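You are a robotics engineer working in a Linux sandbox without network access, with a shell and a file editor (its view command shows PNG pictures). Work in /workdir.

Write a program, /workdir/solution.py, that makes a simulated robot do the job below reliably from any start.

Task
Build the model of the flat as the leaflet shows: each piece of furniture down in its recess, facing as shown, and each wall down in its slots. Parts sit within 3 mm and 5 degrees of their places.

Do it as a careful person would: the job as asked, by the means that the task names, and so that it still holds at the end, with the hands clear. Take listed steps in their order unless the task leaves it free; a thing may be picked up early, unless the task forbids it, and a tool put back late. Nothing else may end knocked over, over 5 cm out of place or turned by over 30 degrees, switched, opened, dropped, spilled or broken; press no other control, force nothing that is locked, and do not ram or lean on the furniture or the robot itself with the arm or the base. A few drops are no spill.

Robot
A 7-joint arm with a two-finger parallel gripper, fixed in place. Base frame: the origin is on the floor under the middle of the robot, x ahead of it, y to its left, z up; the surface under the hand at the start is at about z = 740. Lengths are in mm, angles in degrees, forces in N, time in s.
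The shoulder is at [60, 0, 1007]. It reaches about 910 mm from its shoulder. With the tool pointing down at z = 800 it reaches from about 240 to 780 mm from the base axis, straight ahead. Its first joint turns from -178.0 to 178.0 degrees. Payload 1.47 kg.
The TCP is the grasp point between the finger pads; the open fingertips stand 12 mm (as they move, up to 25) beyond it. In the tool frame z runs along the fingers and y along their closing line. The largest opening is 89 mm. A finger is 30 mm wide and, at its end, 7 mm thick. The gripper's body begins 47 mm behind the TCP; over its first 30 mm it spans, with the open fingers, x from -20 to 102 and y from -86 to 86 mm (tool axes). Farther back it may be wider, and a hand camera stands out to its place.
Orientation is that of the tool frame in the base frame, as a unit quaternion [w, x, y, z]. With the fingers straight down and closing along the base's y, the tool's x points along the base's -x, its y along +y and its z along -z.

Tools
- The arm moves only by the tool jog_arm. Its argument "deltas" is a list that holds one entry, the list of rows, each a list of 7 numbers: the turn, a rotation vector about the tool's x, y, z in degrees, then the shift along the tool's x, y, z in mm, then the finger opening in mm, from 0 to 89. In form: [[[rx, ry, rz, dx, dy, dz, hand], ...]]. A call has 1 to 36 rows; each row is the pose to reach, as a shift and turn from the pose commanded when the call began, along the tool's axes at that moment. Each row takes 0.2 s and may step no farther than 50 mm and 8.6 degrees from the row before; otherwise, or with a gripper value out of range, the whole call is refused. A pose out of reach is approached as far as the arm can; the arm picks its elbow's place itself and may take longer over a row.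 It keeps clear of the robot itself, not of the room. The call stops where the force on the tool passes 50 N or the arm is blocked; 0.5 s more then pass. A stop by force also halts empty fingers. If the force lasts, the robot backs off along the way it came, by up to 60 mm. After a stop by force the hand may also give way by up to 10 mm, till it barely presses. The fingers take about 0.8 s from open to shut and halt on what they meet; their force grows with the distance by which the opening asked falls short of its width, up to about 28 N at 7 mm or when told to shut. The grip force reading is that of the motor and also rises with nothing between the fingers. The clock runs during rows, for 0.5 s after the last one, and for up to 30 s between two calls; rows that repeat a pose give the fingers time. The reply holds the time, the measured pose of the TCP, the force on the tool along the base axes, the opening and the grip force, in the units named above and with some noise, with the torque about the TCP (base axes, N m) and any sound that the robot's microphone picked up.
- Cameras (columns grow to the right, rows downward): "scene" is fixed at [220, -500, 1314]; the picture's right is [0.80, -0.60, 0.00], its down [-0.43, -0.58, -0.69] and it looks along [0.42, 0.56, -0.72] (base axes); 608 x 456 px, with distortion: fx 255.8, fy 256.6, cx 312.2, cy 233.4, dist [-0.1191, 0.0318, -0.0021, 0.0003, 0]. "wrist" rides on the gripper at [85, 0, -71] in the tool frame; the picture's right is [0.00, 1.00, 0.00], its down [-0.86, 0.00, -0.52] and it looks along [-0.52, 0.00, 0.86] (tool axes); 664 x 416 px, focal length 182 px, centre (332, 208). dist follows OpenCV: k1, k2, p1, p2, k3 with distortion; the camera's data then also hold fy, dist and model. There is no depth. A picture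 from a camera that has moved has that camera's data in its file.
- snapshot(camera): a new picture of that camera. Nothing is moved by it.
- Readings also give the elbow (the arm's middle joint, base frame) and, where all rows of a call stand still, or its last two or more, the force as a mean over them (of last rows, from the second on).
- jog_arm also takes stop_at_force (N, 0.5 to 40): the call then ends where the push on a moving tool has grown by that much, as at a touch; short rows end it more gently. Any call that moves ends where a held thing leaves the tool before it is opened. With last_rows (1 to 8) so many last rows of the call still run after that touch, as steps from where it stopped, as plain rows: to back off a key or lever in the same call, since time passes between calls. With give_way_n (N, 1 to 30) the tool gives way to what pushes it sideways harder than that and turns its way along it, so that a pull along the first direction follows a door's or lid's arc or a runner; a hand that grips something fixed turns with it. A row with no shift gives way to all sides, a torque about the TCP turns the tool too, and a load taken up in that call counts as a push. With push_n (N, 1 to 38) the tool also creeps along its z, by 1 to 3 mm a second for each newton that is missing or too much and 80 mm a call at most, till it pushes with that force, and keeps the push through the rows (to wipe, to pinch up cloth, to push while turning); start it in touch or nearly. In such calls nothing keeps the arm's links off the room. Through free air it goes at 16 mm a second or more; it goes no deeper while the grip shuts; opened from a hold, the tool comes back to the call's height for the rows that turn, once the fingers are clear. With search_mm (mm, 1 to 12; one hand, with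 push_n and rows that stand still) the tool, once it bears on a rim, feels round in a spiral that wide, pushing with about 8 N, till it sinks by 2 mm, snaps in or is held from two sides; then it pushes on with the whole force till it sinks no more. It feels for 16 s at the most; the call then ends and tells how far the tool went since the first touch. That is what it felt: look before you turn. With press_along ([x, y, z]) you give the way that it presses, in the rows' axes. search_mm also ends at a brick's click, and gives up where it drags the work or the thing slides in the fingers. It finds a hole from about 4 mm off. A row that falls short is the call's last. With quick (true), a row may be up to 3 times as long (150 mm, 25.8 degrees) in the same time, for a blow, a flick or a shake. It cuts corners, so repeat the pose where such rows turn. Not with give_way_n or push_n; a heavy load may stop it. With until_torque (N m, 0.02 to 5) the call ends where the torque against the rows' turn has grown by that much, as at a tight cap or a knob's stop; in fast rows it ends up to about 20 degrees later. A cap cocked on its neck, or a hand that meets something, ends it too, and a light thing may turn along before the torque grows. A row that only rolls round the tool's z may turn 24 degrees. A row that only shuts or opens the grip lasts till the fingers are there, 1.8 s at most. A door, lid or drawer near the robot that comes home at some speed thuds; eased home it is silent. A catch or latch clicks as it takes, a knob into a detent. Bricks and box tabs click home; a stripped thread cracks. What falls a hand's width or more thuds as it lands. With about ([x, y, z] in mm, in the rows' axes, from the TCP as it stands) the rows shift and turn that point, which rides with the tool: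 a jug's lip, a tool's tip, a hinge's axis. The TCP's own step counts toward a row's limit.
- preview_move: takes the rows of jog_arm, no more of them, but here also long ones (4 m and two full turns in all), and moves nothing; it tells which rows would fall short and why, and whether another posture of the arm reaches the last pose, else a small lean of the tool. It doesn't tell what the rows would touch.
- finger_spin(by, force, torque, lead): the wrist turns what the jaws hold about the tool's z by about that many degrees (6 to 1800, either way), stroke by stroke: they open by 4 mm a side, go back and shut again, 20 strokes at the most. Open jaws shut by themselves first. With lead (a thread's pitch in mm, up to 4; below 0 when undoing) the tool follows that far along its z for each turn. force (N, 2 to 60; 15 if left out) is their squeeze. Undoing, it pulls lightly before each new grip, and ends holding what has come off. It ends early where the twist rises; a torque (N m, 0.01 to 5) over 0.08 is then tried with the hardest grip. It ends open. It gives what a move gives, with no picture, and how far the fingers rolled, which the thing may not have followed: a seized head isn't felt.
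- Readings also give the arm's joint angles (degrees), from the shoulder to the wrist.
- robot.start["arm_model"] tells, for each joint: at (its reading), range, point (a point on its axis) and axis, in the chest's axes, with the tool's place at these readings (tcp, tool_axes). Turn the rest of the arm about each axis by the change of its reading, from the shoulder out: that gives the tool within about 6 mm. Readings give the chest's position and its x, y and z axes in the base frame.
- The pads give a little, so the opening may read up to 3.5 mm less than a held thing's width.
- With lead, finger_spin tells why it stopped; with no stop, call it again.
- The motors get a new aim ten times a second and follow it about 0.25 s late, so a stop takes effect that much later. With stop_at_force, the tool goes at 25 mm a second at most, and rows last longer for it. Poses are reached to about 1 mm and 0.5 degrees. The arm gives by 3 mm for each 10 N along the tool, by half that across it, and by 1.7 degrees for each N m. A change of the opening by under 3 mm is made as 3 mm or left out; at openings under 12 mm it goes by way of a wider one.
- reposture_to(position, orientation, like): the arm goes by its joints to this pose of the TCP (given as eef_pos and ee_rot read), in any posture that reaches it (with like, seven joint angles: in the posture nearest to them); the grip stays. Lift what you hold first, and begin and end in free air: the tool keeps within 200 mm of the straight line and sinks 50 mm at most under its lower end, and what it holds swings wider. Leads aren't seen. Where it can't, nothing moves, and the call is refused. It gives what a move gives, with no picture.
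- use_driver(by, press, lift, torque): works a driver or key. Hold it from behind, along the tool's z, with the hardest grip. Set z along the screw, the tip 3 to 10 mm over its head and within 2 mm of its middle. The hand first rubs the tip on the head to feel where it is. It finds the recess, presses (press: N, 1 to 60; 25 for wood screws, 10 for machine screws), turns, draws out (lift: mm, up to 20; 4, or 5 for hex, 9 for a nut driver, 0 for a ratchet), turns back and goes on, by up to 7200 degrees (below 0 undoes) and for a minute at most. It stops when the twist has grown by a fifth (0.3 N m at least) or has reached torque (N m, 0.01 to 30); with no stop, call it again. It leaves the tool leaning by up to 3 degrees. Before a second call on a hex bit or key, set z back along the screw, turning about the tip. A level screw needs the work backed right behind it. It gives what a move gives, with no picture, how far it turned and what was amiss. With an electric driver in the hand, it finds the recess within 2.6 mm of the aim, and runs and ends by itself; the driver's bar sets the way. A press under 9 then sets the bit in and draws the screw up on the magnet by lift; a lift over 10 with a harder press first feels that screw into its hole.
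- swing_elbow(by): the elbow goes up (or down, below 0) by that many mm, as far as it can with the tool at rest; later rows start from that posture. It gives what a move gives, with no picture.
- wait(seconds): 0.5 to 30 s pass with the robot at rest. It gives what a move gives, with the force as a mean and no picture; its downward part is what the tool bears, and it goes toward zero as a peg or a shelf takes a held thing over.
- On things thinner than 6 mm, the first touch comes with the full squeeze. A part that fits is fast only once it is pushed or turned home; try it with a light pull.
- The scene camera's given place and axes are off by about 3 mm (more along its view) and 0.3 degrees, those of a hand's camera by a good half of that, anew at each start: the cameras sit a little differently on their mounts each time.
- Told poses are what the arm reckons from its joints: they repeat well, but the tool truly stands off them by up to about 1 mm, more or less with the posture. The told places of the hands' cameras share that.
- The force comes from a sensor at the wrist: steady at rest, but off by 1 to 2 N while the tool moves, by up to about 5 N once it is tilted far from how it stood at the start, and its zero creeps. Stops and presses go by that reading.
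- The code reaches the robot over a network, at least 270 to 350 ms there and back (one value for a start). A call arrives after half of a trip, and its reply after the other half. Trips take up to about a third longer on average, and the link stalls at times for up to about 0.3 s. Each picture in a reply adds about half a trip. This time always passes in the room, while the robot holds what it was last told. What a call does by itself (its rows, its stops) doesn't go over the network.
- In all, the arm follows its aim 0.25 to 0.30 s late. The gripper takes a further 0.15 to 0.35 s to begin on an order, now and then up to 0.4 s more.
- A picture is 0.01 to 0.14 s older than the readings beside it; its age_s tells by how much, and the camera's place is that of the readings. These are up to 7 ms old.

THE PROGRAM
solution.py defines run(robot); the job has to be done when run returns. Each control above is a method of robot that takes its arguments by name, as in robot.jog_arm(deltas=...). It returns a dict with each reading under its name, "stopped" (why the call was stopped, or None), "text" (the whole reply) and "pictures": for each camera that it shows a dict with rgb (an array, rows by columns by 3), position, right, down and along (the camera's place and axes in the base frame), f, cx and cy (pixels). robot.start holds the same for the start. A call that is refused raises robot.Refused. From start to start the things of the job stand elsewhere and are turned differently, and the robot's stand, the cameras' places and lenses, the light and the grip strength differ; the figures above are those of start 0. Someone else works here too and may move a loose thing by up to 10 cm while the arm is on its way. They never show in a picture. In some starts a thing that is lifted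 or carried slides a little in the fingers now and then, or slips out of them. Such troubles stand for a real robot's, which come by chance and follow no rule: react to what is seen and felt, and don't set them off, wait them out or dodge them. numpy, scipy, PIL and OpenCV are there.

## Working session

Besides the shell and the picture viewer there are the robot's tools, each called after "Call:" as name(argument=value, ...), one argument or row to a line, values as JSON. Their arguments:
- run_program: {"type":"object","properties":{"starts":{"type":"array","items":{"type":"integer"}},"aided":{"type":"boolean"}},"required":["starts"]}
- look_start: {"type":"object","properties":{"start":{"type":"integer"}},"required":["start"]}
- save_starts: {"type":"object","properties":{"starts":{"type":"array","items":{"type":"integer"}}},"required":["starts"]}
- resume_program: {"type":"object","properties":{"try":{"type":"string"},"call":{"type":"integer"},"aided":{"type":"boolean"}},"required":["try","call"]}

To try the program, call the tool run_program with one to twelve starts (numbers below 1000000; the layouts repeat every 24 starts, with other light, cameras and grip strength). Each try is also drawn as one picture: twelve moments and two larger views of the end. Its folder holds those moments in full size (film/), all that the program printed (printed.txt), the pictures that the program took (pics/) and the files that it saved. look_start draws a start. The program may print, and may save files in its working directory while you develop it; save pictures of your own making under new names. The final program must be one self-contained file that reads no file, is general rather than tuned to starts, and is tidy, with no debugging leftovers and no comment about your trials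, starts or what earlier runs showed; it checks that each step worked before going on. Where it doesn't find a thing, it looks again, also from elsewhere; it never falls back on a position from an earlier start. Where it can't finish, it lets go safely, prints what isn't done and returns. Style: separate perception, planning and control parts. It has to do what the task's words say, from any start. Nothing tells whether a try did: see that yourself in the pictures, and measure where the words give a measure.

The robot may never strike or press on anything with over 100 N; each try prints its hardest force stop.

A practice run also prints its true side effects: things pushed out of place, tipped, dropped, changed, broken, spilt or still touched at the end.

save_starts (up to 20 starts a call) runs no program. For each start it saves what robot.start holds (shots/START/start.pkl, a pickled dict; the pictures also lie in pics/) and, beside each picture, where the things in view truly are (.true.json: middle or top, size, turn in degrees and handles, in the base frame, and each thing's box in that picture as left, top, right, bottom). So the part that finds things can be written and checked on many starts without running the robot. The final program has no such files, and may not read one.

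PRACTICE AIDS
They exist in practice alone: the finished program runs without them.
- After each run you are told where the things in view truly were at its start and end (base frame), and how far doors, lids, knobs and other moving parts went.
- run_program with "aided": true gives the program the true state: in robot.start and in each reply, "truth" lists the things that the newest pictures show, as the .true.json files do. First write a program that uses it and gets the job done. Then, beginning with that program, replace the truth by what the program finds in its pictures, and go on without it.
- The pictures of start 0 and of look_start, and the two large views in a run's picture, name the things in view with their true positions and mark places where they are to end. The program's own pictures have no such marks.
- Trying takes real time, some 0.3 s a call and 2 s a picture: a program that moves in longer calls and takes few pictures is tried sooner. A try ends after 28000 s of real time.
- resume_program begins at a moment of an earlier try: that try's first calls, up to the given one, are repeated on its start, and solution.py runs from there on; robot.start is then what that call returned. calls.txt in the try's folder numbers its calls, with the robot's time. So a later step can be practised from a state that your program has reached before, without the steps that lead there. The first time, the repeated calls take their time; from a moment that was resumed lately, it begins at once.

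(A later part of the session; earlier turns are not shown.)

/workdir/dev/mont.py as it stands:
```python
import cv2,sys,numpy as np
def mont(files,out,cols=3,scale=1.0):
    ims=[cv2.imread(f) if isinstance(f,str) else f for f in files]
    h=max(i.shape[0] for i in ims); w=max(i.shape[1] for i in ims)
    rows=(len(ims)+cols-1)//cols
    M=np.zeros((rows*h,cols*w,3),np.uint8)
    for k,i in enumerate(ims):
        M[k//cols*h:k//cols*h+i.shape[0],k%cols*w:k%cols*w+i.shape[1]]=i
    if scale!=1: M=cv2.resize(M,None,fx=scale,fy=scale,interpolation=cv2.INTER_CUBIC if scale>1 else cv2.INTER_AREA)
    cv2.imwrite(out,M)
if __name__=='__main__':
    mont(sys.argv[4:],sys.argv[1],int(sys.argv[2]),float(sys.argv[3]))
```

```bash
cd /workdir; cat src/g_job.py
```

```text
# ======================================================================================
# The job: getting about and looking
# ======================================================================================

SURFACE_HEIGHT = 740.0
SURVEY_SPOTS = [(-330, 0), (90, 200), (290, 130), (480, 130), (480, -100), (290, -100), (100, -150)]
FURTHER_SPOTS = [(400, 330), (-500, -100), (-500, 150), (-330, 300), (-100, -170), (-80, 190), (560, 20), (380, 20)]


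class Scout:
    """Moves the hand about the table and keeps the scene up to date."""

    def __init__(self, arm):
        self.arm, self.scene, self.tone, self.hold = arm, None, None, None
        self.faced, self.fallen, self.searches, self.alarms = set(), set(), Counter(), []

    def load(self):
        """What the hand carries, in the tool's frame."""
        return Boxes() if self.hold is None else self.hold.part.shape.blocks.at(self.hold.pose)

    def travel(self, goal, unsure=Boxes()):
        """Tells whether there was a way to the goal. An arm with its elbow out swings in another
        way than foreseen, so its way is planned anew once it has risen."""
        arm = self.arm
        legs = route(arm.aim, arm.joints, goal, hand_boxes(arm.opening) + self.load(), self.scene.obstacles(), unsure)
        for k, (straight, pose) in enumerate(legs or []):
            if not (arm.go(pose) if straight else arm.reposture(pose)):
                raise Trouble(f"the arm stopped on its way: {arm.stopped}")
            if straight and k < len(legs) - 1 and abs(arm.joints[2]) > 20 and self.travel(goal, unsure):
                break
        return legs is not None

    def look(self):
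        view = self.arm.look()
        self.tone = balance(view, self.tone)
        return view

    def look_at(self, points, distance, wish, *without):
        """A view of the points, or None where there is no place to look from."""
        unsure = self.scene.unsure()
        for tool in itertools.islice(lookouts(points, distance, self.scene, wish, self.arm.joints, *without), 8):
            if self.travel(tool, unsure):
                return self.look()
        return None

    def look_down_on(self, spots, distance=290):
        """Views of these places on the table, or of what stands there."""
        views = [self.look_at(carry(self.scene.table, [[x, y, 0]]), distance, from_above)
                 or self.look_at(carry(self.scene.table, [[x, y, 95]]), distance - 70, from_above) for x, y in spots]
        return [view for view in views if view is not None]

    def look_round(self, point, part):
        """Near views of a part about this point, from three sides."""
        wishes = [from_side((self.scene.table @ turn(z=yaw))[:3, 0], 35) for yaw in (30, 150, 270)]
        views = [self.look_at(point[None], 260 if part.is_wall else 170, wish, part) for wish in wishes]
        return [view for view in views if view is not None]

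    def find_the_plate(self):
        """Starts the scene with the plate's and the leaflet's rough poses. Gives the view that shows them."""
        height = SURFACE_HEIGHT - TABLE_TOP
        for camera, swing in [("scene", 0), ("wrist", 0), ("scene", 50), ("wrist", -50), ("wrist", -50)]:
            goal = turn(z=swing) @ self.arm.aim
            if swing and posture(goal) is not None:
                self.arm.reposture(goal)
            view = self.arm.look(camera)
            match, plate = find_plate(view, height)
            if match > 0.65:
                self.tone = table_tone(view, plate)
                balance(view, self.tone)
                self.scene = Scene(plate, plate, find_leaflet([view], plate))
                return view
        raise Trouble("the plate isn't to be seen")

    def feel_the_plate(self):
        """The height of the plate's top, from a touch with the shut fingers."""
        spot = carry(self.scene.plate, [-30, 0, tip_reach(0)])
        tool = tool_pose(spot, np.degrees(np.arctan2(spot[1], spot[0])))
        self.arm.set_opening(0)
        height = None
        if self.travel(raised(tool, 70)):
            if self.arm.lower(raised(tool, 12)) and not self.arm.lower(raised(tool, -12), 1.5, 3):
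                height = self.arm.pose[2, 3] - tip_reach(0)
            self.arm.go(raised(tool, 70))
        self.arm.set_opening(WIDEST)
        return height

    def calibrate(self, overview):
        """Looks at the plate from all round, for its pose and for the camera's on the hand."""
        scene, views = self.scene, []
        for yaw, slant, distance in [(180, 25, 270), (250, 30, 230), (290, 10, 280), (0, 25, 260), (90, 10, 230)]:
            wish = from_side((scene.plate @ turn(z=yaw))[:3, 0], slant)
            views.append(self.look_at(scene.plate[None, :3, 3], distance, wish))
        views = [view for view in views if view is not None]
        self.tone = np.median([table_tone(view, scene.plate) for view in views], axis=0)
        for view in views:
            self.tone = balance(view, self.tone)
        _, rough = max((find_plate(view, scene.plate[2, 3]) for view in views[::2]), key=lambda found: found[0])
        scene.plate = fit_pose(PLATE, rough, views, [0.01, 0.01, 3, 8, 8, 0.01], windows=(8, 6, 4, 2)).pose
        scene.leaflet = find_leaflet([overview] + views, scene.plate)
        fits = [(view, fit_pose(PLATE, scene.plate, [view], [1, 1, 1, 5, 5, 5])) for view in views]
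        fits = [(view, fit) for view, fit in fits if fit.count > 200 and fit.share > 0.7]
        if len(fits) < 2:
            raise Trouble("the plate doesn't look as the leaflet shows")
        height = self.feel_the_plate()
        self.arm.mount, scene.plate = calibrate_mount(
            [view for view, _ in fits], [inverse(view.pose) @ fit.pose for view, fit in fits], height)
        log("mount", untwist(self.arm.mount), len(fits), "felt", height, "plate", untwist(scene.plate)[2:], "leaflet", untwist(inverse(scene.plate) @ scene.leaflet)[2:5])
        scene.table = scene.plate
        for view in views:
            view.pose = view.told @ self.arm.mount
        scene.flooring = see_flooring(views, scene.plate)
        return views

    def survey(self):
        views = self.calibrate(self.find_the_plate())
        scene = self.scene
        for spots in (SURVEY_SPOTS, FURTHER_SPOTS):
            if len(scene.loose) < len(PARTS):
                views += self.look_down_on(spots)
                if scene.rack is None:
                    self.note_the_rack(views)
                spot(FURNITURE, views, scene, WHOLE_TABLE)
        scene.surveyed = True
        log("missing", [p.name for p in PARTS if p not in scene.loose])

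    def check_the_plate(self):
        x, y, _ = carry(inverse(self.scene.table), self.scene.plate[:3, 3])
        views = self.look_down_on([(x - 80, y), (x + 80, y)], 310)
        if views:
            self.scene.plate = find_moved_plate(views, self.scene)

    def note_the_rack(self, views):
        """Finds the rack, and which wall stands where in it."""
        scene = self.scene
        sighting = find_rack(views, scene, WHOLE_TABLE, RACK_ROWS)
        if sighting is None or sighting.score < 0.55:
            return
        scene.rack = sighting.pose
        sides = [self.look_at(carry(scene.rack, [[0, 30 * side, 100]]), 220, from_side(side * scene.rack[:3, 1], 25))
                 for side in (1, -1)]
        scene.racked = sort_walls(WALLS, scene.rack, RACK_ROWS, views + [view for view in sides if view])
        for part, place in scene.racked.items():
            scene.note(part, scene.rack @ place)
        log("walls", [(p.name[:5], *np.round(untwist(scene.racked[p])[[2, 4]]).tolist()) for p in WALLS])

    def find_the_rack_again(self, views, area):
        scene = self.scene
        rows = [(part.shape.size[0], scene.racked[part][1, 3]) for part in scene.in_rack()]
        sighting = find_rack(views, scene, area, rows) if rows else None
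        if sighting is None or sighting.score < 0.6:
            return
        there, here = (examine_rack(pose, rows, views, scene).score for pose in (sighting.pose, scene.rack))
        if there > here + 0.1:
            rack = sighting.pose
            if rack[:3, 0] @ scene.rack[:3, 0] < 0:
                rack = rack @ shift(y=2 * np.mean(rows, axis=0)[1]) @ turn(z=180)
            for part in scene.in_rack():
                (scene.note if part in scene.loose else scene.lose)(part, rack @ scene.racked[part])
            scene.rack = rack

    def find_in_rack(self, part, views):
        """Tells whether a wall stands in its row of the rack."""
        scene = self.scene
        if part not in scene.racked:
            return False
        sighting = examine_row(part.shape, scene.rack, scene.racked[part], views, scene.screens(part))
        log("  in rack", untwist(inverse(scene.rack @ scene.racked[part]) @ sighting.pose), sighting.edges, sighting.colours)
        if sighting.edges > 0.55 and sighting.colours > 0.7:
            scene.note(part, sighting.pose)
        return part in scene.loose

    def find_fallen(self, part, views, area):
        """Looks for a part that may lie anyhow, and makes sure of it from nearby."""
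        scene, last_pose = self.scene, self.scene.lost.get(part, self.scene.plate)
        for point in Evidence(part, views, scene).places(area, 2):
            if not part.is_wall:
                scene.lose(part, shift(*point) @ shift(*-part.shape.hull.centres[0]))
            near = sorted(views, key=lambda view: np.linalg.norm(view.eye - point))[:2]
            near += self.look_round(point + (40 if part.is_wall else 10) * UP, part)
            sighting = spot_fallen(part, point, last_pose, near, scene)
            if sighting is not None:
                scene.note(part, sighting.pose)
                if scene.stands_at_rack(part, sighting.pose):
                    scene.racked[part] = inverse(scene.rack) @ squarely(part.shape, sighting.pose)
                for other in [] if part.is_wall else scene.seated_near(part, 20):
                    self.confirm(other, near)
                return

    def seek(self, part):
        """Looks for a part: round where it was last seen, then all over the table."""
        scene, views = self.scene, []
        x, y, _ = carry(inverse(scene.table), scene.lost.get(part, scene.plate)[:3, 3])
        self.faced.discard(part)
        self.searches[part] += 1
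        for spots, area in [([(x - 50, y + 30), (x + 50, y - 50)], (x - 220, x + 220, y - 220, y + 220)),
                            ([(0, 0)] + SURVEY_SPOTS, WHOLE_TABLE), (FURTHER_SPOTS, WHOLE_TABLE)]:
            views += self.look_down_on(spots, 250)
            if not views:
                continue
            if part.is_wall and scene.rack is None:
                self.note_the_rack(views)
            elif part.is_wall and not self.find_in_rack(part, views):
                self.find_the_rack_again(views, area)
                self.find_in_rack(part, views)
            elif not part.is_wall and part not in self.fallen:
                spot([part], views, scene, area)
            if part not in scene.loose and (part in self.fallen or area is WHOLE_TABLE):
                self.fallen.add(part)
                self.find_fallen(part, views, area)
            if part in scene.loose:
                log("  found again", part.name, untwist(scene.loose[part]))
                del self.searches[part]
                return
        raise Trouble(f"the {part.name} isn't to be found")

    def sight(self, part, views):
        """Fits a loose part to fresh views. Tells whether the last of them shows it."""
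        scene = self.scene
        pose, screens = scene.loose[part], scene.screens(part)
        if part.is_wall:
            sighting = examine(part.shape, pose, views, screens, STANDING, (10, 6, 4, 2, 1.5))
        elif scene.on_table(part, pose):
            sighting = examine(part.shape, pose, views[-1:], screens)
        else:
            sighting = examine(part.shape, pose, views, screens, NEARLY)
        log("  sight", untwist(inverse(scene.loose[part]) @ sighting.pose), sighting.edges, sighting.colours)
        if sighting.merit < 0.3 and sighting.edges < 0.7:
            return False
        if len(views) > 1 and not (part.is_wall or part.handles or len(part.turns) > 1):
            same, other = (examine(part.shape, spun(part.shape, sighting.pose, yaw), views, screens)
                           for yaw in (0, 180))
            log("  ways", same.score, other.score)
            sighting = other if other.score > same.score + 0.03 else sighting
        moved = displacement(part.shape, scene.loose[part], sighting.pose)
        scene.note(part, sighting.pose)
        if moved > 10:
            raise Trouble(f"the {part.name} isn't quite where it was")
        return True

    def check_surroundings(self, view):
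        """Looks for pieces that are gone. One that was missed from here but found in its place is just dim."""
        scene = self.scene
        dim = [pose for pose, eye in self.alarms if np.linalg.norm(view.eye - eye) < 30]
        gone = [part for part in FURNITURE if part in scene.loose and has_gone(part, scene, view)
                and all(apart(scene.loose[part], pose)[0] > 5 for pose in dim)]
        for part in gone:
            self.alarms.append((scene.loose[part], view.eye))
            scene.lose(part, scene.loose[part])
        if gone:
            raise Trouble(f"the {gone[0].name} has been moved")

    def confirm(self, part, views):
        """Whether the views show a part still seated. If not, the scene is put right."""
        scene = self.scene
        seat = scene.plate @ scene.seated[part]
        sighting, down = examine_seat(part, seat, views, scene)
        if sighting.pixels <= 200 or down and sighting.edges > 0.55:
            return True
        views = views[-3:] + self.look_round(carry(seat, part.shape.size[2] * UP), part)
        sighting, down = examine_seat(part, seat, views, scene)
        if sighting.edges < 0.6:
            fallen = spot_fallen(part, carry(seat, part.shape.hull.centres[0]), seat, views, scene)
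            if fallen and fallen.edges > sighting.edges + 0.12 and displacement(part.shape, fallen.pose, seat) > 8:
                sighting, down = fallen, False
        if not down:
            (scene.note if sighting.merit > 0.45 else scene.lose)(part, sighting.pose)
            self.fallen.add(part)
        return down

    def check_facing(self, part):
        """Tells the front of a plain cabinet, and which end is up, by its handles."""
        scene, (end, front, top), height = self.scene, part.shape.high, part.handles[0][1]
        plain = []
        for side in (-1, 1):
            pose = scene.loose[part]
            face = carry(pose, [[x, side * (front + 1), z] for x in (-end, end) for z in (height - 28, height + 8)])
            view = self.look_at(face, 170, squarely_from(side * pose[:3, 1]), part)
            if view is None or not self.sight(part, [view]):
                continue
< truncated lines 282-342 >
...         self.blame(move, f"there is no way to the {part.name}")
        else:
            views = self.come_over(move)
        if not arm.lower(scene.loose[part] @ move.approach):
            self.blame(move, f"the hand met something at the {part.name}")
        return views

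    def blame(self, move, message):
        """Gives up a way of taking hold. The part is looked for anew, and another way preferred."""
        scene, part = self.scene, move.part
        scene.lose(part, {**scene.lost, **scene.loose}[part])
        scene.mishaps.append(scene.lost[part] @ move.approach)
        raise Trouble(message)

    def pick(self, move):
        arm, scene, part = self.arm, self.scene, move.part
        views = self.reach_for(move)
        arm.set_opening(move.width - 9)
        log("  grip", arm.opening, "of", move.width, arm.force, "tilt", 180 - lean(arm.pose), move.grip[:3, 3])
        self.origin, screens = scene.loose[part], scene.screens(part)
        if part in scene.in_rack() and lean(self.origin) < 1:
            scene.racked[part] = inverse(scene.rack) @ self.origin
        scene.lose(part, self.origin)
        if not -4 < arm.opening - move.width < 2.5 + 0.5 * move.skew:
            self.blame(move, f"the fingers missed the {part.name}")
        if move.rescues_wall:
            view, in_hand = self.look(), inverse(move.grip)
        elif move.skew > 1:
            stood = inverse(arm.pose) @ self.origin
            arm.follow(line(arm.aim, raised(arm.aim, 15), 5) + [raised(arm.aim, 15)] * 3)
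            view = self.look()
            in_hand = turned_pose(part, [stood, squared(stood, part)], view, screens)
        else:
            view = self.look()
            in_hand = squared(inverse(view.tool) @ gripped_pose(part, self.origin, views + [view], screens), part)
        scene.forget(part)
        self.hold, self.move, self.setbacks = Hold(part, in_hand, arm.opening, view, screens), move, 0
        if not arm.go(raised(arm.aim, LIFT), step=12):
            raise Trouble(f"lifting the {part.name} failed: {arm.stopped}")
        if not move.rescues_wall:
            self.check_hold()

    def withdraw(self):
        """Opens a little, rises or backs clear of everything and opens wide. A finger that may
        lie under a part is drawn out first."""
        arm, things = self.arm, self.scene.obstacles()
        if arm.ask < arm.opening - 3:
            arm.set_opening(arm.opening + 7)
        self.hold = None
        if abs(arm.aim[2, 1]) > 0.5:
            arm.lower(arm.aim @ shift(z=-45))
        ways = [shift(*distance * way) @ arm.aim for way in (UP, -arm.aim[:3, 2]) for distance in range(0, 151, 10)]
        hand = hand_boxes(arm.opening) + hand_boxes(WIDEST)
        clear = next((pose for pose in ways if hand.at(pose).gap(things, 25) > 20), raised(arm.aim, 150))
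        if clear is not ways[0]:
            arm.go(clear, step=15)
        arm.set_opening(WIDEST)

    def check_hold(self):
        """A view, in which the held part has been seen in the fingers."""
        view = self.look()
        if not self.hold.update(view, self.scene.screens()):
            self.setbacks += 1
            raise Trouble(f"the {self.hold.part.name} doesn't sit well in the fingers")
        return view

    def take_aim(self):
        """The plate's pose as the hand's camera sees it from here."""
        view, scene = self.check_hold(), self.scene
        plate = locate_plate([view], scene, self.load().at(view.tool))
        if plate is None:
            raise Trouble("the plate isn't where it was")
        scene.plate = level(plate, scene.plate[2, 3])
        return plate

    def insert(self, seat, depth):
        """Lowers the held part into this pose, giving way to the rim. Tells whether it got in."""
        arm, tool = self.arm, seat @ inverse(self.hold.pose)

        def height():
            return (arm.pose - tool)[2, 3]

        arm.follow(line(arm.aim, raised(tool, depth + HOVER), 3) + [raised(tool, depth + HOVER)] * 2)
        hanging, give = arm.force, np.zeros(3)
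        for _ in range(5):
            arm.lower(shift(*give) @ raised(tool, -4), 1.3, 5)
            touch = height()
            log("  insert", round(touch, 1), untwist(inverse(seat) @ arm.pose @ self.hold.pose), arm.force - hanging)
            if touch < 1.2:
                return True
            arm.follow([shift(*give) @ raised(tool, touch - 2)] * 4)
            push = (arm.force - hanging) * [1, 1, 0]
            log("  press", round(height(), 1), arm.force - hanging)
            if touch - height() < 0.7 and (np.linalg.norm(push) < 1 or height() < depth - 3.5):
                break
            give = np.clip(give + np.clip(push / 4, -0.7, 0.7), -1.5, 1.5)
            arm.follow([shift(*give) @ raised(tool, height() + 0.3)] * 2)
        if height() < depth - 3.5:
            return True
        arm.go(raised(arm.aim, HOVER + max(0, depth - height())), step=3)
        return False

    def feel_way_in(self, find_seat, depth):
        """Tries the seat, and then places a little to each side of it."""
        for along, across in NUDGES:
            seat, sideways = find_seat(), unit(self.arm.aim[:3, 1] * [1, 1, 0])
            if self.insert(shift(*(along * np.cross(sideways, UP) + across * sideways)) @ seat, depth):
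                return
        raise Trouble(f"the {self.hold.part.name} doesn't go in")

    def seat(self):
        arm, scene, part, seat = self.arm, self.scene, self.move.part, self.move.seat
        side, height = way_in(part, seat, scene)

        def above(plate, up):
            return plate @ shift(*side, part.depth + up) @ seat @ inverse(self.hold.pose)

        if not self.travel(above(scene.plate, height)):
            raise Trouble(f"there is no way to the {part.name}'s place")
        plate = self.take_aim()
        if not (arm.go(above(plate, height)) and arm.lower(above(plate, HOVER))):
            raise Trouble(f"the {part.name} met something on its way down")
        self.feel_way_in(lambda: self.take_aim() @ seat, part.depth)
        scene.seated[part] = seat
        self.withdraw()
        self.check_seat(part)

    def check_seat(self, part):
        scene, seat = self.scene, self.scene.plate @ self.scene.seated[part]
        if part.is_wall:
            outward = seat[:3, 1] * np.sign((seat - scene.plate)[:3, 3] @ seat[:3, 1])
            view = self.look_at(carry(seat, [[0, 0, 85]]), 220, either_side(outward, 35), part)
        else:
            view = self.look()
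        if view is not None and not self.confirm(part, [view]):
            raise Trouble(f"the {part.name} isn't down in its place")

    def put_down(self, goal):
        arm, scene, part = self.arm, self.scene, self.hold.part
        if not self.travel(raised(goal @ inverse(self.hold.pose), 45)):
            raise Trouble(f"there is no way to put the {part.name} down")
        view = self.look()
        self.hold.update(view, scene.screens())
        if self.setbacks < 2:
            self.check_surroundings(view)
        tool = goal @ inverse(self.hold.pose)
        arm.go(raised(tool, 45))
        if arm.lower(raised(tool, 6)):
            arm.lower(raised(tool, -6), 1.5)
        log("  put down", untwist(inverse(goal) @ arm.pose @ self.hold.pose))
        scene.note(part, goal)
        self.withdraw()

    def put_in_rack(self, place):
        """Lowers the held wall into a row, however it hangs, and lets it settle between the pads."""
        arm, scene, part = self.arm, self.scene, self.hold.part
        tool, height = place @ inverse(self.hold.pose), OVER_RACK
        if not self.travel(raised(tool, height)):
            raise Trouble("there is no way to the rack")
        for across in (0, 1.2, -1.2, 2.4, -2.4, 3.6, -3.6, 0):
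            arm.go(raised(tool @ shift(y=across), height + 3), step=3)
            arm.lower(raised(tool @ shift(y=across), -3), 3)
            height = (arm.pose - tool)[2, 3]
            log("  rack", across, round(height, 1), arm.force)
            if height < RACK_DEPTH - 4:
                break
        arm.set_opening(self.move.width + 6)
        scene.lose(part, place)
        scene.racked[part] = inverse(scene.rack) @ place
        self.withdraw()

    def put_back(self):
        scene, move = self.scene, self.move
        if move.part.is_wall:
            self.put_in_rack(move.goal if move.rescues_wall else scene.rack @ scene.racked[move.part])
        else:
            self.put_down(self.origin)

    def drag(self, drag):
        """Draws a lying wall along under the fingertips. It is looked for anew afterwards."""
        arm, scene, part, touch = self.arm, self.scene, drag.part, drag.stops[0]
        arm.set_opening(drag.opening)
        scene.lose(part, scene.loose[part])
        if not (self.travel(raised(touch, 40)) and arm.lower(raised(touch, 15))):
            raise Trouble(f"there is no way to the {part.name}")
        if arm.lower(raised(touch, -5), 1.5, 3):
            raise Trouble(f"the {part.name} isn't under the fingers")
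        log("  touch", (arm.pose - touch)[2, 3], arm.force)
        if arm.wipe(drag.stops, 7):
            scene.lose(part, drag.goal)
        log("  dragged", (arm.pose - drag.stops[-1])[:3, 3], arm.force, arm.opening)
        self.withdraw()

    def make_room(self, part):
        """Marks a wall that hems a piece in to go back to the rack, or else has the part looked for anew."""
        scene = self.scene
        walls = [other for other in scene.seated_near(part, 120) if other.is_wall]
        if walls and not any(other.is_wall for other in [part, *scene.astray()]):
            scene.note(walls[0], scene.poses()[walls[0]])
        else:
            self.give_ups[part] += 1
            scene.lose(part, scene.loose[part])

    def choose_move(self, part):
        """What to pick up next for this part's sake. Whatever lies about on the model goes first."""
        scene = self.scene
        for other in [other for other in scene.lost if not self.searches[other]]:
            self.attempt(self.seek, other)
        move = plan_tidying([other for other in scene.astray() if other is not part or part.is_wall], scene)
        if move is None:
            if part not in scene.loose:
                self.seek(part)
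                return self.choose_move(part)
            if part.handles and part not in self.faced and lean(scene.loose[part]) < 3:
                self.check_facing(part)
            upright = part in scene.in_rack() if part.is_wall else lean(scene.loose[part]) < 3
            move = plan_next(part, scene, upright and (part in self.faced or not part.handles))
        if move is None:
            self.make_room(part)
            raise Trouble(f"the {part.name} can't be reached")
        log("  move", move.part.name, *(["drag aside"] if isinstance(move, Drag) else ["seat" if move.seat is not None else "aside", round(move.cost, 1)]))
        return move

    def step(self, part):
        """Does the next thing that brings this part nearer to its seat."""
        if self.hold is None:
            move = self.choose_move(part)
            if isinstance(move, Drag):
                self.drag(move)
                return
            self.pick(move)
        if self.move.rescues_wall:
            self.put_in_rack(self.move.goal)
            self.inspect(list(self.scene.seated))
        elif self.setbacks >= 2:
            self.put_back()
            self.check_the_plate()
        elif self.move.seat is None:
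            self.put_down(self.move.goal)
        else:
            self.seat()

    def recover(self):
        """After a step that failed: gets the hand clear, and finds out whether it still holds."""
        arm, scene = self.arm, self.scene
        if self.hold is not None:
            arm.rest(4)
            if arm.opening > min(self.hold.opening, self.move.width) - 3:
                self.setbacks += 1
                underside = self.load().at(arm.aim).corners()[:, 2].min()
                arm.go(raised(arm.aim, max(0, scene.plate[2, 3] + 30 - underside)), step=12)
                return
            scene.lose(self.hold.part, arm.pose @ self.hold.pose)
            self.fallen.add(self.hold.part)
        self.withdraw()

    def let_go(self):
        """Sets down what the hand still holds, where it was taken from or else where it is."""
        if self.hold is not None:
            self.setbacks = 2
            self.attempt(self.put_back)
        if self.hold is not None:
            self.attempt(self.arm.lower, raised(self.arm.aim, -250))
            self.scene.lose(self.hold.part, self.arm.pose @ self.hold.pose)
            self.attempt(self.withdraw)

    def attempt(self, action, *arguments):
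        """Tells whether the action went through."""
        try:
            action(*arguments)
            return True
        except (Trouble, self.arm.robot.Refused, ValueError, LookupError) as trouble:
            print(f"Setback: {trouble}")
            log("TROUBLE", trouble if isinstance(trouble, Trouble) else __import__("traceback").format_exc())
            return False

    def install(self, parts):
        """Works on the first part that isn't seated, till each is seated or has been given up."""
        attempts = Counter()
        while waiting := [part for part in parts if part not in self.scene.seated and attempts[part] < ATTEMPTS
                          and self.searches[part] + self.give_ups[part] < SEARCHES]:
            attempts[waiting[0]] += 1
            log(waiting[0].name)
            if not self.attempt(self.step, waiting[0]) and not self.attempt(self.recover):
                self.attempt(self.recover)
        self.let_go()

    def inspect(self, parts):
        """Looks at the model from all round, for parts that aren't down in their places."""
        scene, centre = self.scene, carry(self.scene.plate, [[0, 0, 90]])
        wishes = [from_side((scene.plate @ turn(z=yaw))[:3, 0], 30) for yaw in (215, 325)] + [from_above]
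        views = [view for view in (self.look_at(centre, 240, wish) for wish in wishes) if view is not None]
        for part in parts:
            if views and part in scene.seated:
                log(part.name)
                self.confirm(part, views)

    def build(self):
        home = self.arm.aim
        if not self.attempt(self.survey):
            if self.scene is not None:
                self.travel(home, self.scene.unsure())
            self.survey()
        for parts, new in [(FURNITURE, FURNITURE), (PARTS, WALLS)]:
            for _ in range(2):
                self.install(parts)
                self.attempt(self.inspect, new)
                if all(part in self.scene.seated for part in parts):
                    break


def run(robot):
    builder = Builder(Arm(robot))
    builder.attempt(builder.build)
    builder.let_go()
    left = [part.name for part in PARTS if builder.scene is None or part not in builder.scene.seated]
    print("Not in place: " + ", ".join(left) if left else "The flat is built.")
```

```bash
cd /workdir; head -60 runs/070_start81/log.txt; ls runs/070_start81 runs/070_start81/film; ls runs/070_start81/pics | head -20; cat /tmp/mont.py
```

```text
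balcony wall
  @call 555 cpu 1 wall 0
  ON END True
  move balcony wall aside 10.4
  grip 6.0 of 6.0 [ 0.96 -0.38  1.18] tilt 45.0 [21.61  0.   97.39]
  view 0
  hold ref 59
    stop: stopped in row 3: the force on the tool changed by as much as was asked; the commanded pose now lies on the ro [ 0.5 -0.4  1.2]
  rack 0 19.5 [ 0.5 -0.4  1.2]
  view 1
  view 2
  view 3
kitchen counter
  seated 1.2 0.87 0.8 3577 up 1.9 0.9
kitchen island
  seated 1.3 0.95 0.86 3131 up 1.4 0.95
tv unit
  seated 0.8 0.7 0.9 1255 up 2.1 0.78
coffee table
  seated 0.8 1.0 0.97 1073 up 0.5 1.0
sofa
  seated 1.0 0.67 0.84 2440 up 1.2 0.71
desk
  seated 1.4 0.82 0.65 845 up 2.2 0.83
washstand
  seated 0.9 0.82 0.76 738 up 1.2 0.84
bathtub
  seated 0.4 0.41 0.45 1642 up 5.7 0.49
  view 4
  view 5
  view 6
  seated 0.4 0.37 0.44 7739 up 5.3 0.48
   fallen 0.83 0.6 0.28 7
   fallen 0.83 0.6 0.28 7
bed
  seated 0.9 0.64 0.27 3529 up 1.8 0.64
wardrobe
  seated 0.8 0.5 0.75 2282 up 1.0 0.48
  view 7
  view 8
  view 9
  seated 0.9 0.62 0.81 6957 up -0.3 0.62
larder
  seated 0.8 0.9 0.95 3243 up 0.4 0.9
long inner wall
  seated 0.8 0.87 0.92 4420 up 0.3 0.87
short inner wall
  seated 0.5 0.59 0.94 1104 up 5.2 0.61
side wall
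  seated 0.5 0.94 0.79 3535 up 0.5 0.93
entrance wall
  seated 0.7 0.67 0.89 3742 up 0.6 0.68
bathtub
  @call 597 cpu 37 wall 104
  view 10
  view 11
  view 12
  view 13
  view 14
  view 15
runs/070_start81:
calls.txt
film
film.png
log.txt
pics
printed.txt
rec.pkl
solution.py

runs/070_start81/film:
00_0s.png
01_38s.png
02_74s.png
03_169s.png
04_244s.png
05_341s.png
06_474s.png
07_653s.png
08_852s.png
09_1054s.png
10_1254s.png
11_1442s.png
614_wrist.json
614_wrist.png
628_wrist.json
628_wrist.png
631_wrist.json
631_wrist.png
633_wrist.json
633_wrist.png
636_wrist.json
636_wrist.png
639_wrist.json
639_wrist.png
642_wrist.json
642_wrist.png
647_wrist.json
647_wrist.png
650_wrist.json
650_wrist.png
653_wrist.json
653_wrist.png
import sys,glob
from PIL import Image, ImageDraw
run=sys.argv[1]; ids=sys.argv[2:]
W,H=664,416
n=len(ids); cols=3; rows=(n+cols-1)//cols
M=Image.new('RGB',(W*cols,H*rows),'white')
for i,k in enumerate(ids):
    im=Image.open(f'{run}/pics/{int(k):03d}_wrist.png').convert('RGB')
    ImageDraw.Draw(im).text((5,5),k,fill='red')
    M.paste(im,((i%cols)*W,(i//cols)*H))
M.save('/tmp/m.png')
```

```bash
cd /workdir; sed -n 280,345p src/g_job.py; sed -n 150,470p src/e_planning.py
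```

```text
            if view is None or not self.sight(part, [view]):
                continue
            shown = handles_show(part, scene.loose[part], view, scene.screens(part))
            log("  handles", side, shown)
            if shown is not None and shown[0] > 5:
                over = abs(shown[1] - (top - height)) < abs(shown[1] - height) and part in self.fallen
                pose = spun(part.shape, scene.loose[part], 180 * (side > 0))
                scene.note(part, pose @ shift(z=top) @ turn(y=180) if over else pose)
                self.faced.add(part)
                return
            if shown is not None and shown[0] < 3.5:
                plain.append(side)
        if len(plain) == 1 and part not in self.fallen:
            scene.note(part, spun(part.shape, scene.loose[part], 180 * (plain[0] < 0)))
            self.faced.add(part)


# ======================================================================================
# The job: handling the parts
# ======================================================================================

ATTEMPTS, SEARCHES = 16, 3
HOVER = 8.0
NUDGES = [(0, 0), (0, 0), (1.5, 0), (-1.5, 0), (0, 1.2), (0, -1.2), (3, 0), (-3, 0)]


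class Builder(Scout):
    """Takes the parts one by one and seats them."""

    def __init__(self, arm):
        super().__init__(arm)
        self.move, self.origin, self.setbacks, self.give_ups = None, None, 0, Counter()

    def come_over(self, move):
        """Brings the open fingers over the part, looking at it on the way. Gives the views."""
        arm, scene, part = self.arm, self.scene, move.part
        high = first_look(move, scene.loose[part], scene.plate[2, 3] + 125)
        if high is None or not self.travel(high, scene.unsure()):
            self.blame(move, f"there is no way to the {part.name}")
        views = self.look_before(move, [])
        arm.ask = move.opening
        hover = move.hover(scene.loose[part], move.opening)
        if not (self.travel(hover) if part.is_wall else arm.lower(hover)):
            self.blame(move, f"the hand met something over the {part.name}")
        arm.set_opening(move.opening)
        return self.look_before(move, views)

    def look_before(self, move, views):
        """The views with a new one, which shows the part and its neighbours in their places."""
        views = views + [self.look()]
        self.check_surroundings(views[-1])
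        if not self.sight(move.part, views):
            self.blame(move, f"the {move.part.name} isn't where it was")
        return views

    def reach_for(self, move):
        """Brings the open fingers round the part. Gives the views from the way there."""
        arm, scene, part, views = self.arm, self.scene, move.part, []
        if move.rescues_wall:
            arm.set_opening(move.opening)
            hover = move.hover(scene.loose[part], move.opening)
            if not self.attempt(self.travel, hover) or apart(arm.aim, hover)[0] > 1:
                self.blame(move, f"there is no way to the {part.name}")
        else:
            views = self.come_over(move)
        if not arm.lower(scene.loose[part] @ move.approach):
        if len(ranked) > 150 or cost == np.inf:
            break
        angles = posture(tool, 10)
        if angles is not None:
            ranked.append((cost + strain(angles) + abs(angles[6] - joints[6]) / 400, tool))
    obstacles, screens, hand = scene.obstacles() + scene.unsure(), scene.screens(*without), hand_boxes(WIDEST)
    for _, tool in sorted(ranked, key=lambda option: option[0]):
        if (hand.at(tool).gap(obstacles, 30) > 22
                and not screens.hide(points, carry(tool, CAMERA[:3, 3])).any()):
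            yield tool


def from_above(toward):
    return 4 * (1 - toward[2])


def from_side(direction, slant):
    """The wish to look from this level direction, slanting by this much from the vertical."""
    best = np.sin(np.radians(slant)) * unit(direction) + np.cos(np.radians(slant)) * UP
    return lambda toward: 4 * np.linalg.norm(toward - best)


def either_side(direction, slant):
    near, far = from_side(direction, slant), from_side(-direction, slant)
    return lambda toward: min(near(toward), far(toward) + 0.5)


def squarely_from(direction):
    """The wish to see an upright face well, or not at all."""
    wish = from_side(direction, 50)
    return lambda toward: wish(toward) if toward @ direction > 0.42 else np.inf


# ======================================================================================
# Planning: grasps and goals
# ======================================================================================

@dataclass
class Move:
    """How to take a part and where to put it.

    `grip` is the tool's pose in the part's frame. A far part is taken with the hand askew, in
    the pose `approach`, and turns into the grip as the fingers shut. The hand comes from the
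    direction `way`, which is straight up unless the part leans. The pads end up `width` apart,
    and need `span` to pass the part.
    """
    part: Part
    grip: np.ndarray
    approach: np.ndarray
    way: np.ndarray
    width: float
    span: float
    cost: float
    opening: float = WIDEST
    goal: np.ndarray = None
    seat: np.ndarray = None

    @property
    def skew(self):
        return apart(self.grip, self.approach)[1]

    @property
    def rescues_wall(self):
        return self.part.is_wall and self.seat is None

    def hover(self, pose, opening):
        """The tool's pose over the part, from which it comes down."""
        tool = pose @ self.approach
        top = (carry(pose, self.part.shape.hull.corners()) @ self.way).max()
        return shift(*self.way * (top + 10 - (finger_boxes(opening).at(tool).corners() @ self.way).min())) @ tool


GRIP_LIMIT, LIFT, OVER_RACK = 82.0, 45.0, 70.0
# A lean of the hand is a tilt about the closing line, a roll across it and a turn about the vertical.
UPRIGHT_LEANS = [(tilt, 0, 0) for tilt in (0, 10, -10, 20, -20)]
STEEP_LEANS = [(tilt, 0, 0) for tilt in (0, 15, -15, -25, 30, 40, 50, 65)]
FAR_LEANS = list(itertools.product((0, 20, 35, 50), (0, -8, 8, -15, 15), (0, -25, 25)))
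WALL_LEANS = list(itertools.product((0, -20, 20, -45, 45), (0, -12, 12, -24, 24, -35, 35), [0]))


def grip_frames(part, pose, from_any_side):
    """For each line along which the pads may close on the part and each side that the hand may
    come from: a frame with y along that line and z to that side, and the part's size in it."""
    up, shape = pose[2, :3], part.shape
    yaws = np.arange(0, 360, 30) + np.degrees(np.arctan2(up[1], up[0])) if part.is_round else range(0, 360, 90)
    sides = [way[2, :3] for way in FLAT_WAYS if way[2, :3] @ up > -0.5] if from_any_side else [up]
    for closing, up in itertools.product([turn(z=yaw)[:3, 0] for yaw in yaws] + [UP, -UP], sides):
        if abs(closing @ up) < 0.75:
            frame, along = np.eye(4), unit(np.cross(closing, up))
            frame[:3, :3] = np.c_[along, closing, np.cross(along, closing)]
            corners = shape.hull.corners() @ frame[:3, :3]
            low, high = corners.min(0), corners.max(0)
            size = high - low
            if part.is_round and closing[2] == 0:
                size[1] = shape.size[1]
            yield frame @ shift(*(low + high)[:2] / 2, low[2]), size


def squared(in_hand, part):
    """A part's pose in the hand, once the pads have set its faces square to themselves."""
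    across = in_hand[1, :3]
    by_the_side = part.is_round and abs(across[2]) < 0.7
    across = across * ([1, 1, 0] if by_the_side else np.eye(3)[np.abs(across).argmax()])
    correction = turn(*np.degrees(np.cross(in_hand[:3, :3] @ unit(across), [0, 1, 0])))
    pivot = np.array([0, 0, 10.0])
    return shift(*pivot) @ correction @ shift(*-pivot) @ in_hand


PAD = np.array(list(itertools.product(spread(-15, 15, 3), [0], spread(-33, 0, 3))))


def pad_contact(shape, tip):
    """How pads with their tips at this pose meet the part: how far apart they are then, how far
    off its middle, on what area both bear, and round which point."""
    points, axis, solid = carry(tip, PAD), np.abs(tip[:3, 1]).argmax(), shape.spans[:len(shape.blocks)]
    under = np.delete((points[:, None] > solid[..., 0]) & (points[:, None] < solid[..., 1]), axis, 2).all(2)
    low, high = np.where(under, solid[:, axis, 0], 1e3).min(1), np.where(under, solid[:, axis, 1], -1e3).max(1)
    both = under.any(1) & (low < low.min() + 0.6) & (high > high.max() - 0.6)
    across = ((low.min() + high.max()) / 2 - shape.hull.centres[0, axis]) * np.sign(tip[axis, 1])
    return high.max() - low.min(), across, 9.0 * both.sum(), points[both].sum(0) / max(1, both.sum())


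def grip_places(part, base, size, tilt, roll, sunk):
    """Where along a grip frame and how high the fingertips may be: `sunk` above the underside at least."""
    length, width, tall = size
    lowest = sunk + 3 + np.abs(np.sin(np.radians([tilt, roll]))) @ [15, width / 2 + 16]
    heights = {max(lowest, tall - depth) for depth in ((30, 20) if part.is_wall else (45, 32, 18))}
    if sunk or roll and not part.is_wall:
        steps = [step for step in (12, 24, 40, 60, 80, 100) if step <= length / 2 - (30 if part.is_wall else 12)]
    else:
        steps = np.linspace(0, length / 2, 9)[1:]
    balance = carry(inverse(base), part.shape.weight_point)[0] if part.is_wall else 0
    return itertools.product([balance] + [side * step for step in steps for side in (-1, 1)], heights)


def grips(part, pose, leans, sunk):
    """The ways to take a part, the cheapest first. One that is to be `sunk` is taken at its widest."""
    shape, found = part.shape, []
    for (base, size), (tilt, roll, yaw) in itertools.product(grip_frames(part, pose, leans is WALL_LEANS), leans):
        way = (pose @ base)[:3, 2]
        for offset, height in grip_places(part, base, size, tilt, roll, sunk) if size[1] <= GRIP_LIMIT else []:
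            tip = base @ tool_pose((offset, 0, height), 0, tilt)
            width, across, area, middle = pad_contact(shape, tip)
            span, grip = size[1] + 2 * abs(across), tip @ shift(0, across, -tip_reach(width))
            if (area < (170 if sunk else 100) or span > GRIP_LIMIT or sunk and span > width + 1
                    or hand_boxes(width + 6).at(grip).gap(shape.blocks, 2) < 1.5):
                continue
            cost = (abs(tilt) / 12 + abs(roll) / 4 + abs(yaw) / 10 + 6 * (1 - way[2]) + 250 / area
                    + 2.5 * (width > size[0] + 1) + (span - width) / 6
                    + np.linalg.norm(((middle - shape.weight_point) @ base[:3, :3])[:2]) / 15)
            pads = base @ shift(*carry(inverse(base), middle))
            approach = pads @ turn(z=yaw) @ turn(x=roll) @ inverse(pads) @ grip
            found.append(Move(part, grip, approach, way, width, span, cost))
    return sorted(found, key=lambda move: move.cost)


def first_look(move, pose, height):
    """Where the hand looks at a part from before it comes down. A wall's end has to show."""
    tool = move.hover(pose, move.opening)
    if move.part.is_wall:
        tool, end = raised(tool, max(15, height - tool[2, 3])), move.part.shape.high[0]
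        along = pose[:3, 0] * np.sign(pose[:3, 0] @ tool[:3, 0])
        camera = (carry(tool, CAMERA[:3, 3]) - pose[:3, 3]) @ along
        places = [shift(*along * way) @ tool for way in (max(0, end + 10 - camera), 30 - end - camera)]
        tool = next((place for place in places if posture(place) is not None), tool)
    return perch(tool, height)


def approach_cost(start, tool, openings, obstacles, least):
    """The cost of coming straight from the start to this pose, and the best of the openings for it."""
    angles = posture(tool)
    if angles is None or posture(start) is None:
        return np.inf, None
    best, poses = (np.inf, None), [start] + line(start, tool, 20)
    for rank, opening in enumerate(openings):
        hand = hand_boxes(opening)
        gap = min(hand.at(pose).gap(obstacles, 8) for pose in poses)
        if gap >= least:
            best = min(best, (strain(angles) + 0.3 * rank + (8 - gap) / 4, opening))
        if gap >= 8:
            break
    return best


def can_carry(move, scene):
    """Whether the arm has a way to bring a fallen wall over its goal, and down into it."""
    part = move.part
    start, end = raised(scene.loose[part] @ move.approach, LIFT), move.goal @ move.grip
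    body = hand_boxes(move.width) + part.shape.blocks.at(inverse(move.grip))
    others = replace(scene, loose={other: pose for other, pose in scene.loose.items() if other is not part})
    if any(posture(tool) is None for tool in [start] + line(end, raised(end, OVER_RACK), 10)):
        return False
    return route(start, posture(start), raised(end, OVER_RACK), body, others.obstacles(), Boxes()) is not None


def plan_move(part, scene, goals, leans, sunk=0.0, without=()):
    """The cheapest way to take a loose part to one of the goals, each (cost, pose)."""
    pose, best = scene.loose[part], None
    things, floors = scene.parts(part, *without) + scene.stands().grown(4) + ROBOT_BODY.grown(25), scene.floors()
    room = min(4, part.shape.hull.at(pose).gap(things, 10) - 6)
    for move in grips(part, pose, leans, sunk):
        limit = np.inf if best is None else best.cost
        if move.cost >= limit:
            break
        tool, closed = pose @ move.approach, hand_boxes(move.width)
        if posture(tool) is None or closed.at(tool).gap(floors, 3) < 2:
            continue
        needed = move.span + (0.4 if part.is_wall else 0.8) * move.skew
        openings = sorted({min(WIDEST, needed + more) for more in (18, 12, 8)}, reverse=True)
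        openings = [opening for opening in openings if hand_boxes(opening).at(tool).gap(floors, 3) > 1]
        if not openings or move.skew > 1 and not part.is_wall and (
                openings[-1] == WIDEST or part.shape.hull.at(tool @ inverse(move.grip)).gap(things, 5) < room):
            continue
        cost, opening = approach_cost(move.hover(pose, move.width), tool, openings,
                                      things + floors.grown([0, 0, -6]), 2)
        cost += 10 * (part.is_wall and posture(raised(tool, 115)) is None)
        cost += sum(5 * max(0, 1 - sum(apart(tool, mishap)) / 60) for mishap in scene.mishaps)
        for goal_cost, goal in goals:
            if move.cost + cost + goal_cost >= limit:
                break
            end = goal @ move.grip
            if end[2, 2] > (0.05 if part.is_wall else -0.4) or closed.at(end).gap(floors, 3) < 2:
                continue
            last, _ = approach_cost(raised(end, 115 if part.is_wall else 45), end,
                                    [min(WIDEST, move.width + 7)], things, 1.5)
            option = replace(move, cost=move.cost + cost + goal_cost + last, opening=opening, goal=goal)
            if option.cost < limit and (leans is not WALL_LEANS or can_carry(option, scene)):
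                best, limit = option, option.cost
    return best


def plan_install(part, scene, without=()):
    goals = [(0.0, scene.plate @ seat) for seat in part.seats()]
    move = plan_move(part, scene, goals, UPRIGHT_LEANS, part.depth, without)
    return move and replace(move, seat=inverse(scene.plate) @ move.goal)


def way_in(part, seat, scene):
    """How far to the side a part comes down to keep off its neighbours, and from what height."""
    others = scene.parts(part).at(inverse(scene.plate))
    body = part.shape.hull.at(raised(seat, part.depth + 3))
    side = min(itertools.product((0, -2, 2, -4, 4), repeat=2),
               key=lambda xy: 0.1 * np.hypot(*xy) - body.at(shift(*xy)).gap(others, 5))
    height = next(up for up in range(30, 300, 10) if body.at(shift(*side, up)).gap(others, 30) > 22)
    return np.array(side, float), height


def free_spots(things, scene, near, count=8):
    """Places on the table with room round them, within easy reach and near a pose; each with a cost."""
    probe, spots = Boxes.spanning((-1, 1, -1, 1, 0, 150)), []
    x0, x1, y0, y1 = np.add(TABLE_AREA, [50, -50, 50, -50])
    for x, y in itertools.product(spread(x0, x1, 25), spread(y0, y1, 25)):
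        spot = scene.table @ shift(x, y, TABLE_TOP)
        reach = np.hypot(*(spot[:3, 3] - SHOULDER)[:2])
        room = probe.at(spot).gap(things, 90) if 300 < reach < 710 else 0
        if room > 28:
            cost = apart(spot, near)[0] / 200 + max(0, reach - 560) / 40 + max(0, y0 + 50 - y) / 25
            spots.append((cost + (90 - room) / 15, cost, spot))
    chosen = []
    for _, cost, spot in sorted(spots, key=lambda option: option[0]):
        if len(chosen) < count and all(apart(spot, other)[0] > 60 for _, other in chosen):
            chosen.append((cost, spot))
    return chosen


def free_poses(part, scene, rests):
    """Poses on the table in which the part rests clear of everything, each with a cost."""
    things, poses = scene.screens(part), []
    for (cost, spot), yaw, rest in itertools.product(
            free_spots(things, scene, scene.loose[part]), range(0, 360, 30), rests):
        pose = spot @ turn(z=yaw) @ rest
        room = part.shape.hull.at(pose).gap(things, 50)
        if room > 12 and carry(inverse(scene.table) @ pose, part.shape.hull.corners())[:, 1].min() > TABLE_AREA[2] + 15:
            poses.append((cost + (50 - room) / 12, pose))
    return sorted(poses, key=lambda option: option[0])


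def turns_left(shape, pose):
    """How many quarter turns in the hand it takes to stand the shape upright."""
    axis = np.abs(pose[2, :3]).argmax()
    if axis == 2:
        return 0 if pose[2, 2] > 0 else 2
    return 1 if shape.size[1 - axis] <= GRIP_LIMIT else 2


def plan_set_aside(part, scene, without=()):
    """A move to a free place on the table. A part that has fallen over gets nearer to upright if it can."""
    turns = turns_left(part.shape, scene.loose[part])
    for wanted in sorted({max(0, turns - 1), turns}):
        rests = [resting(part.shape, way) for way in FLAT_WAYS if turns_left(part.shape, way) == wanted]
        if part.is_round:
            rests = [rest @ turn(z=yaw) for rest in rests for yaw in range(0, 360, 90)]
        goals = free_poses(part, scene, rests)
        for leans in (STEEP_LEANS, FAR_LEANS):
            move = plan_move(part, scene, goals, leans, without=without)
            if move:
                return move
    return None


def plan_rack(part, scene):
    """A move that puts a fallen wall into a free row of the rack: upright, or else on its end.
    From there it is turned upright most easily if its top edge is toward the arm."""
    taken = [scene.racked[other][1, 3] for other in scene.in_rack() if other is not part]
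    rows = [y for _, y in RACK_ROWS if all(abs(y - other) > 10 for other in taken)]
    things = scene.parts(part) + LEAFLET_BULK.at(scene.leaflet)
    for ways in ([np.eye(4)], [turn(y=90), turn(y=-90)]):
        goals = [(abs(x) / 30, scene.rack @ shift(x, y) @ turn(z=yaw) @ resting(part.shape, way))
                 for x, y, yaw, way in itertools.product((0, -25, 25, -50, 50), rows, (0, 180), ways)]
        goals = [(cost + 25 * (goal[:3, 2] @ (SHOULDER - goal[:3, 3]) < 0), goal) for cost, goal in goals
                 if part.shape.hull.at(goal).gap(things, 15) > 12]
        move = plan_move(part, scene, sorted(goals, key=lambda option: option[0]), WALL_LEANS)
        if move:
            return move
    return None


@dataclass
class Drag:
    """How a lying wall is drawn along under the fingertips: the tool's poses, from the one in
    which it touches, and the wall's pose at the end."""
```

```bash
cd /workdir; ls runs/070_start81/pics | grep png | head -14 | tr '\n' ' '; cat runs/070_start81/calls.txt | sed -n 1,50p | cut -c1-150; python3 /tmp/mont.py runs/070_start81 614 628 631 633 636 639
```

```text
614_wrist.png 628_wrist.png 631_wrist.png 633_wrist.png 636_wrist.png 639_wrist.png 642_wrist.png 647_wrist.png 650_wrist.png 653_wrist.png 656_wrist.png 659_wrist.png 662_wrist.png 665_wrist.png 1 0.3 s snapshot
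2 6.0 s reposture_to
3 7.2 s jog_arm
4 7.6 s snapshot
5 10.1 s reposture_to
6 11.3 s jog_arm
7 11.7 s snapshot
8 14.5 s reposture_to
9 15.7 s jog_arm
10 16.1 s snapshot
11 20.4 s reposture_to
12 21.5 s jog_arm
13 21.9 s snapshot
14 24.9 s reposture_to
15 26.0 s jog_arm
16 26.5 s snapshot
17 32.6 s jog_arm
18 34.3 s jog_arm
19 37.8 s jog_arm
20 40.8 s jog_arm
21 42.6 s jog_arm
22 45.1 s jog_arm
23 47.5 s reposture_to
24 48.6 s jog_arm
25 49.0 s snapshot
26 52.2 s reposture_to
27 54.1 s jog_arm
28 54.5 s snapshot
29 57.2 s reposture_to
30 59.1 s jog_arm
31 59.5 s snapshot
32 61.4 s reposture_to
33 62.5 s jog_arm
34 62.8 s snapshot
35 65.0 s reposture_to
36 66.1 s jog_arm
37 66.5 s snapshot
38 68.8 s reposture_to
39 69.9 s jog_arm
40 70.4 s snapshot
41 72.3 s reposture_to
42 73.4 s jog_arm
43 73.8 s snapshot
44 80.8 s reposture_to
45 82.0 s jog_arm
46 82.5 s snapshot
47 87.6 s reposture_to
48 88.8 s jog_arm
49 89.2 s snapshot
50 122.5 s reposture_to
```

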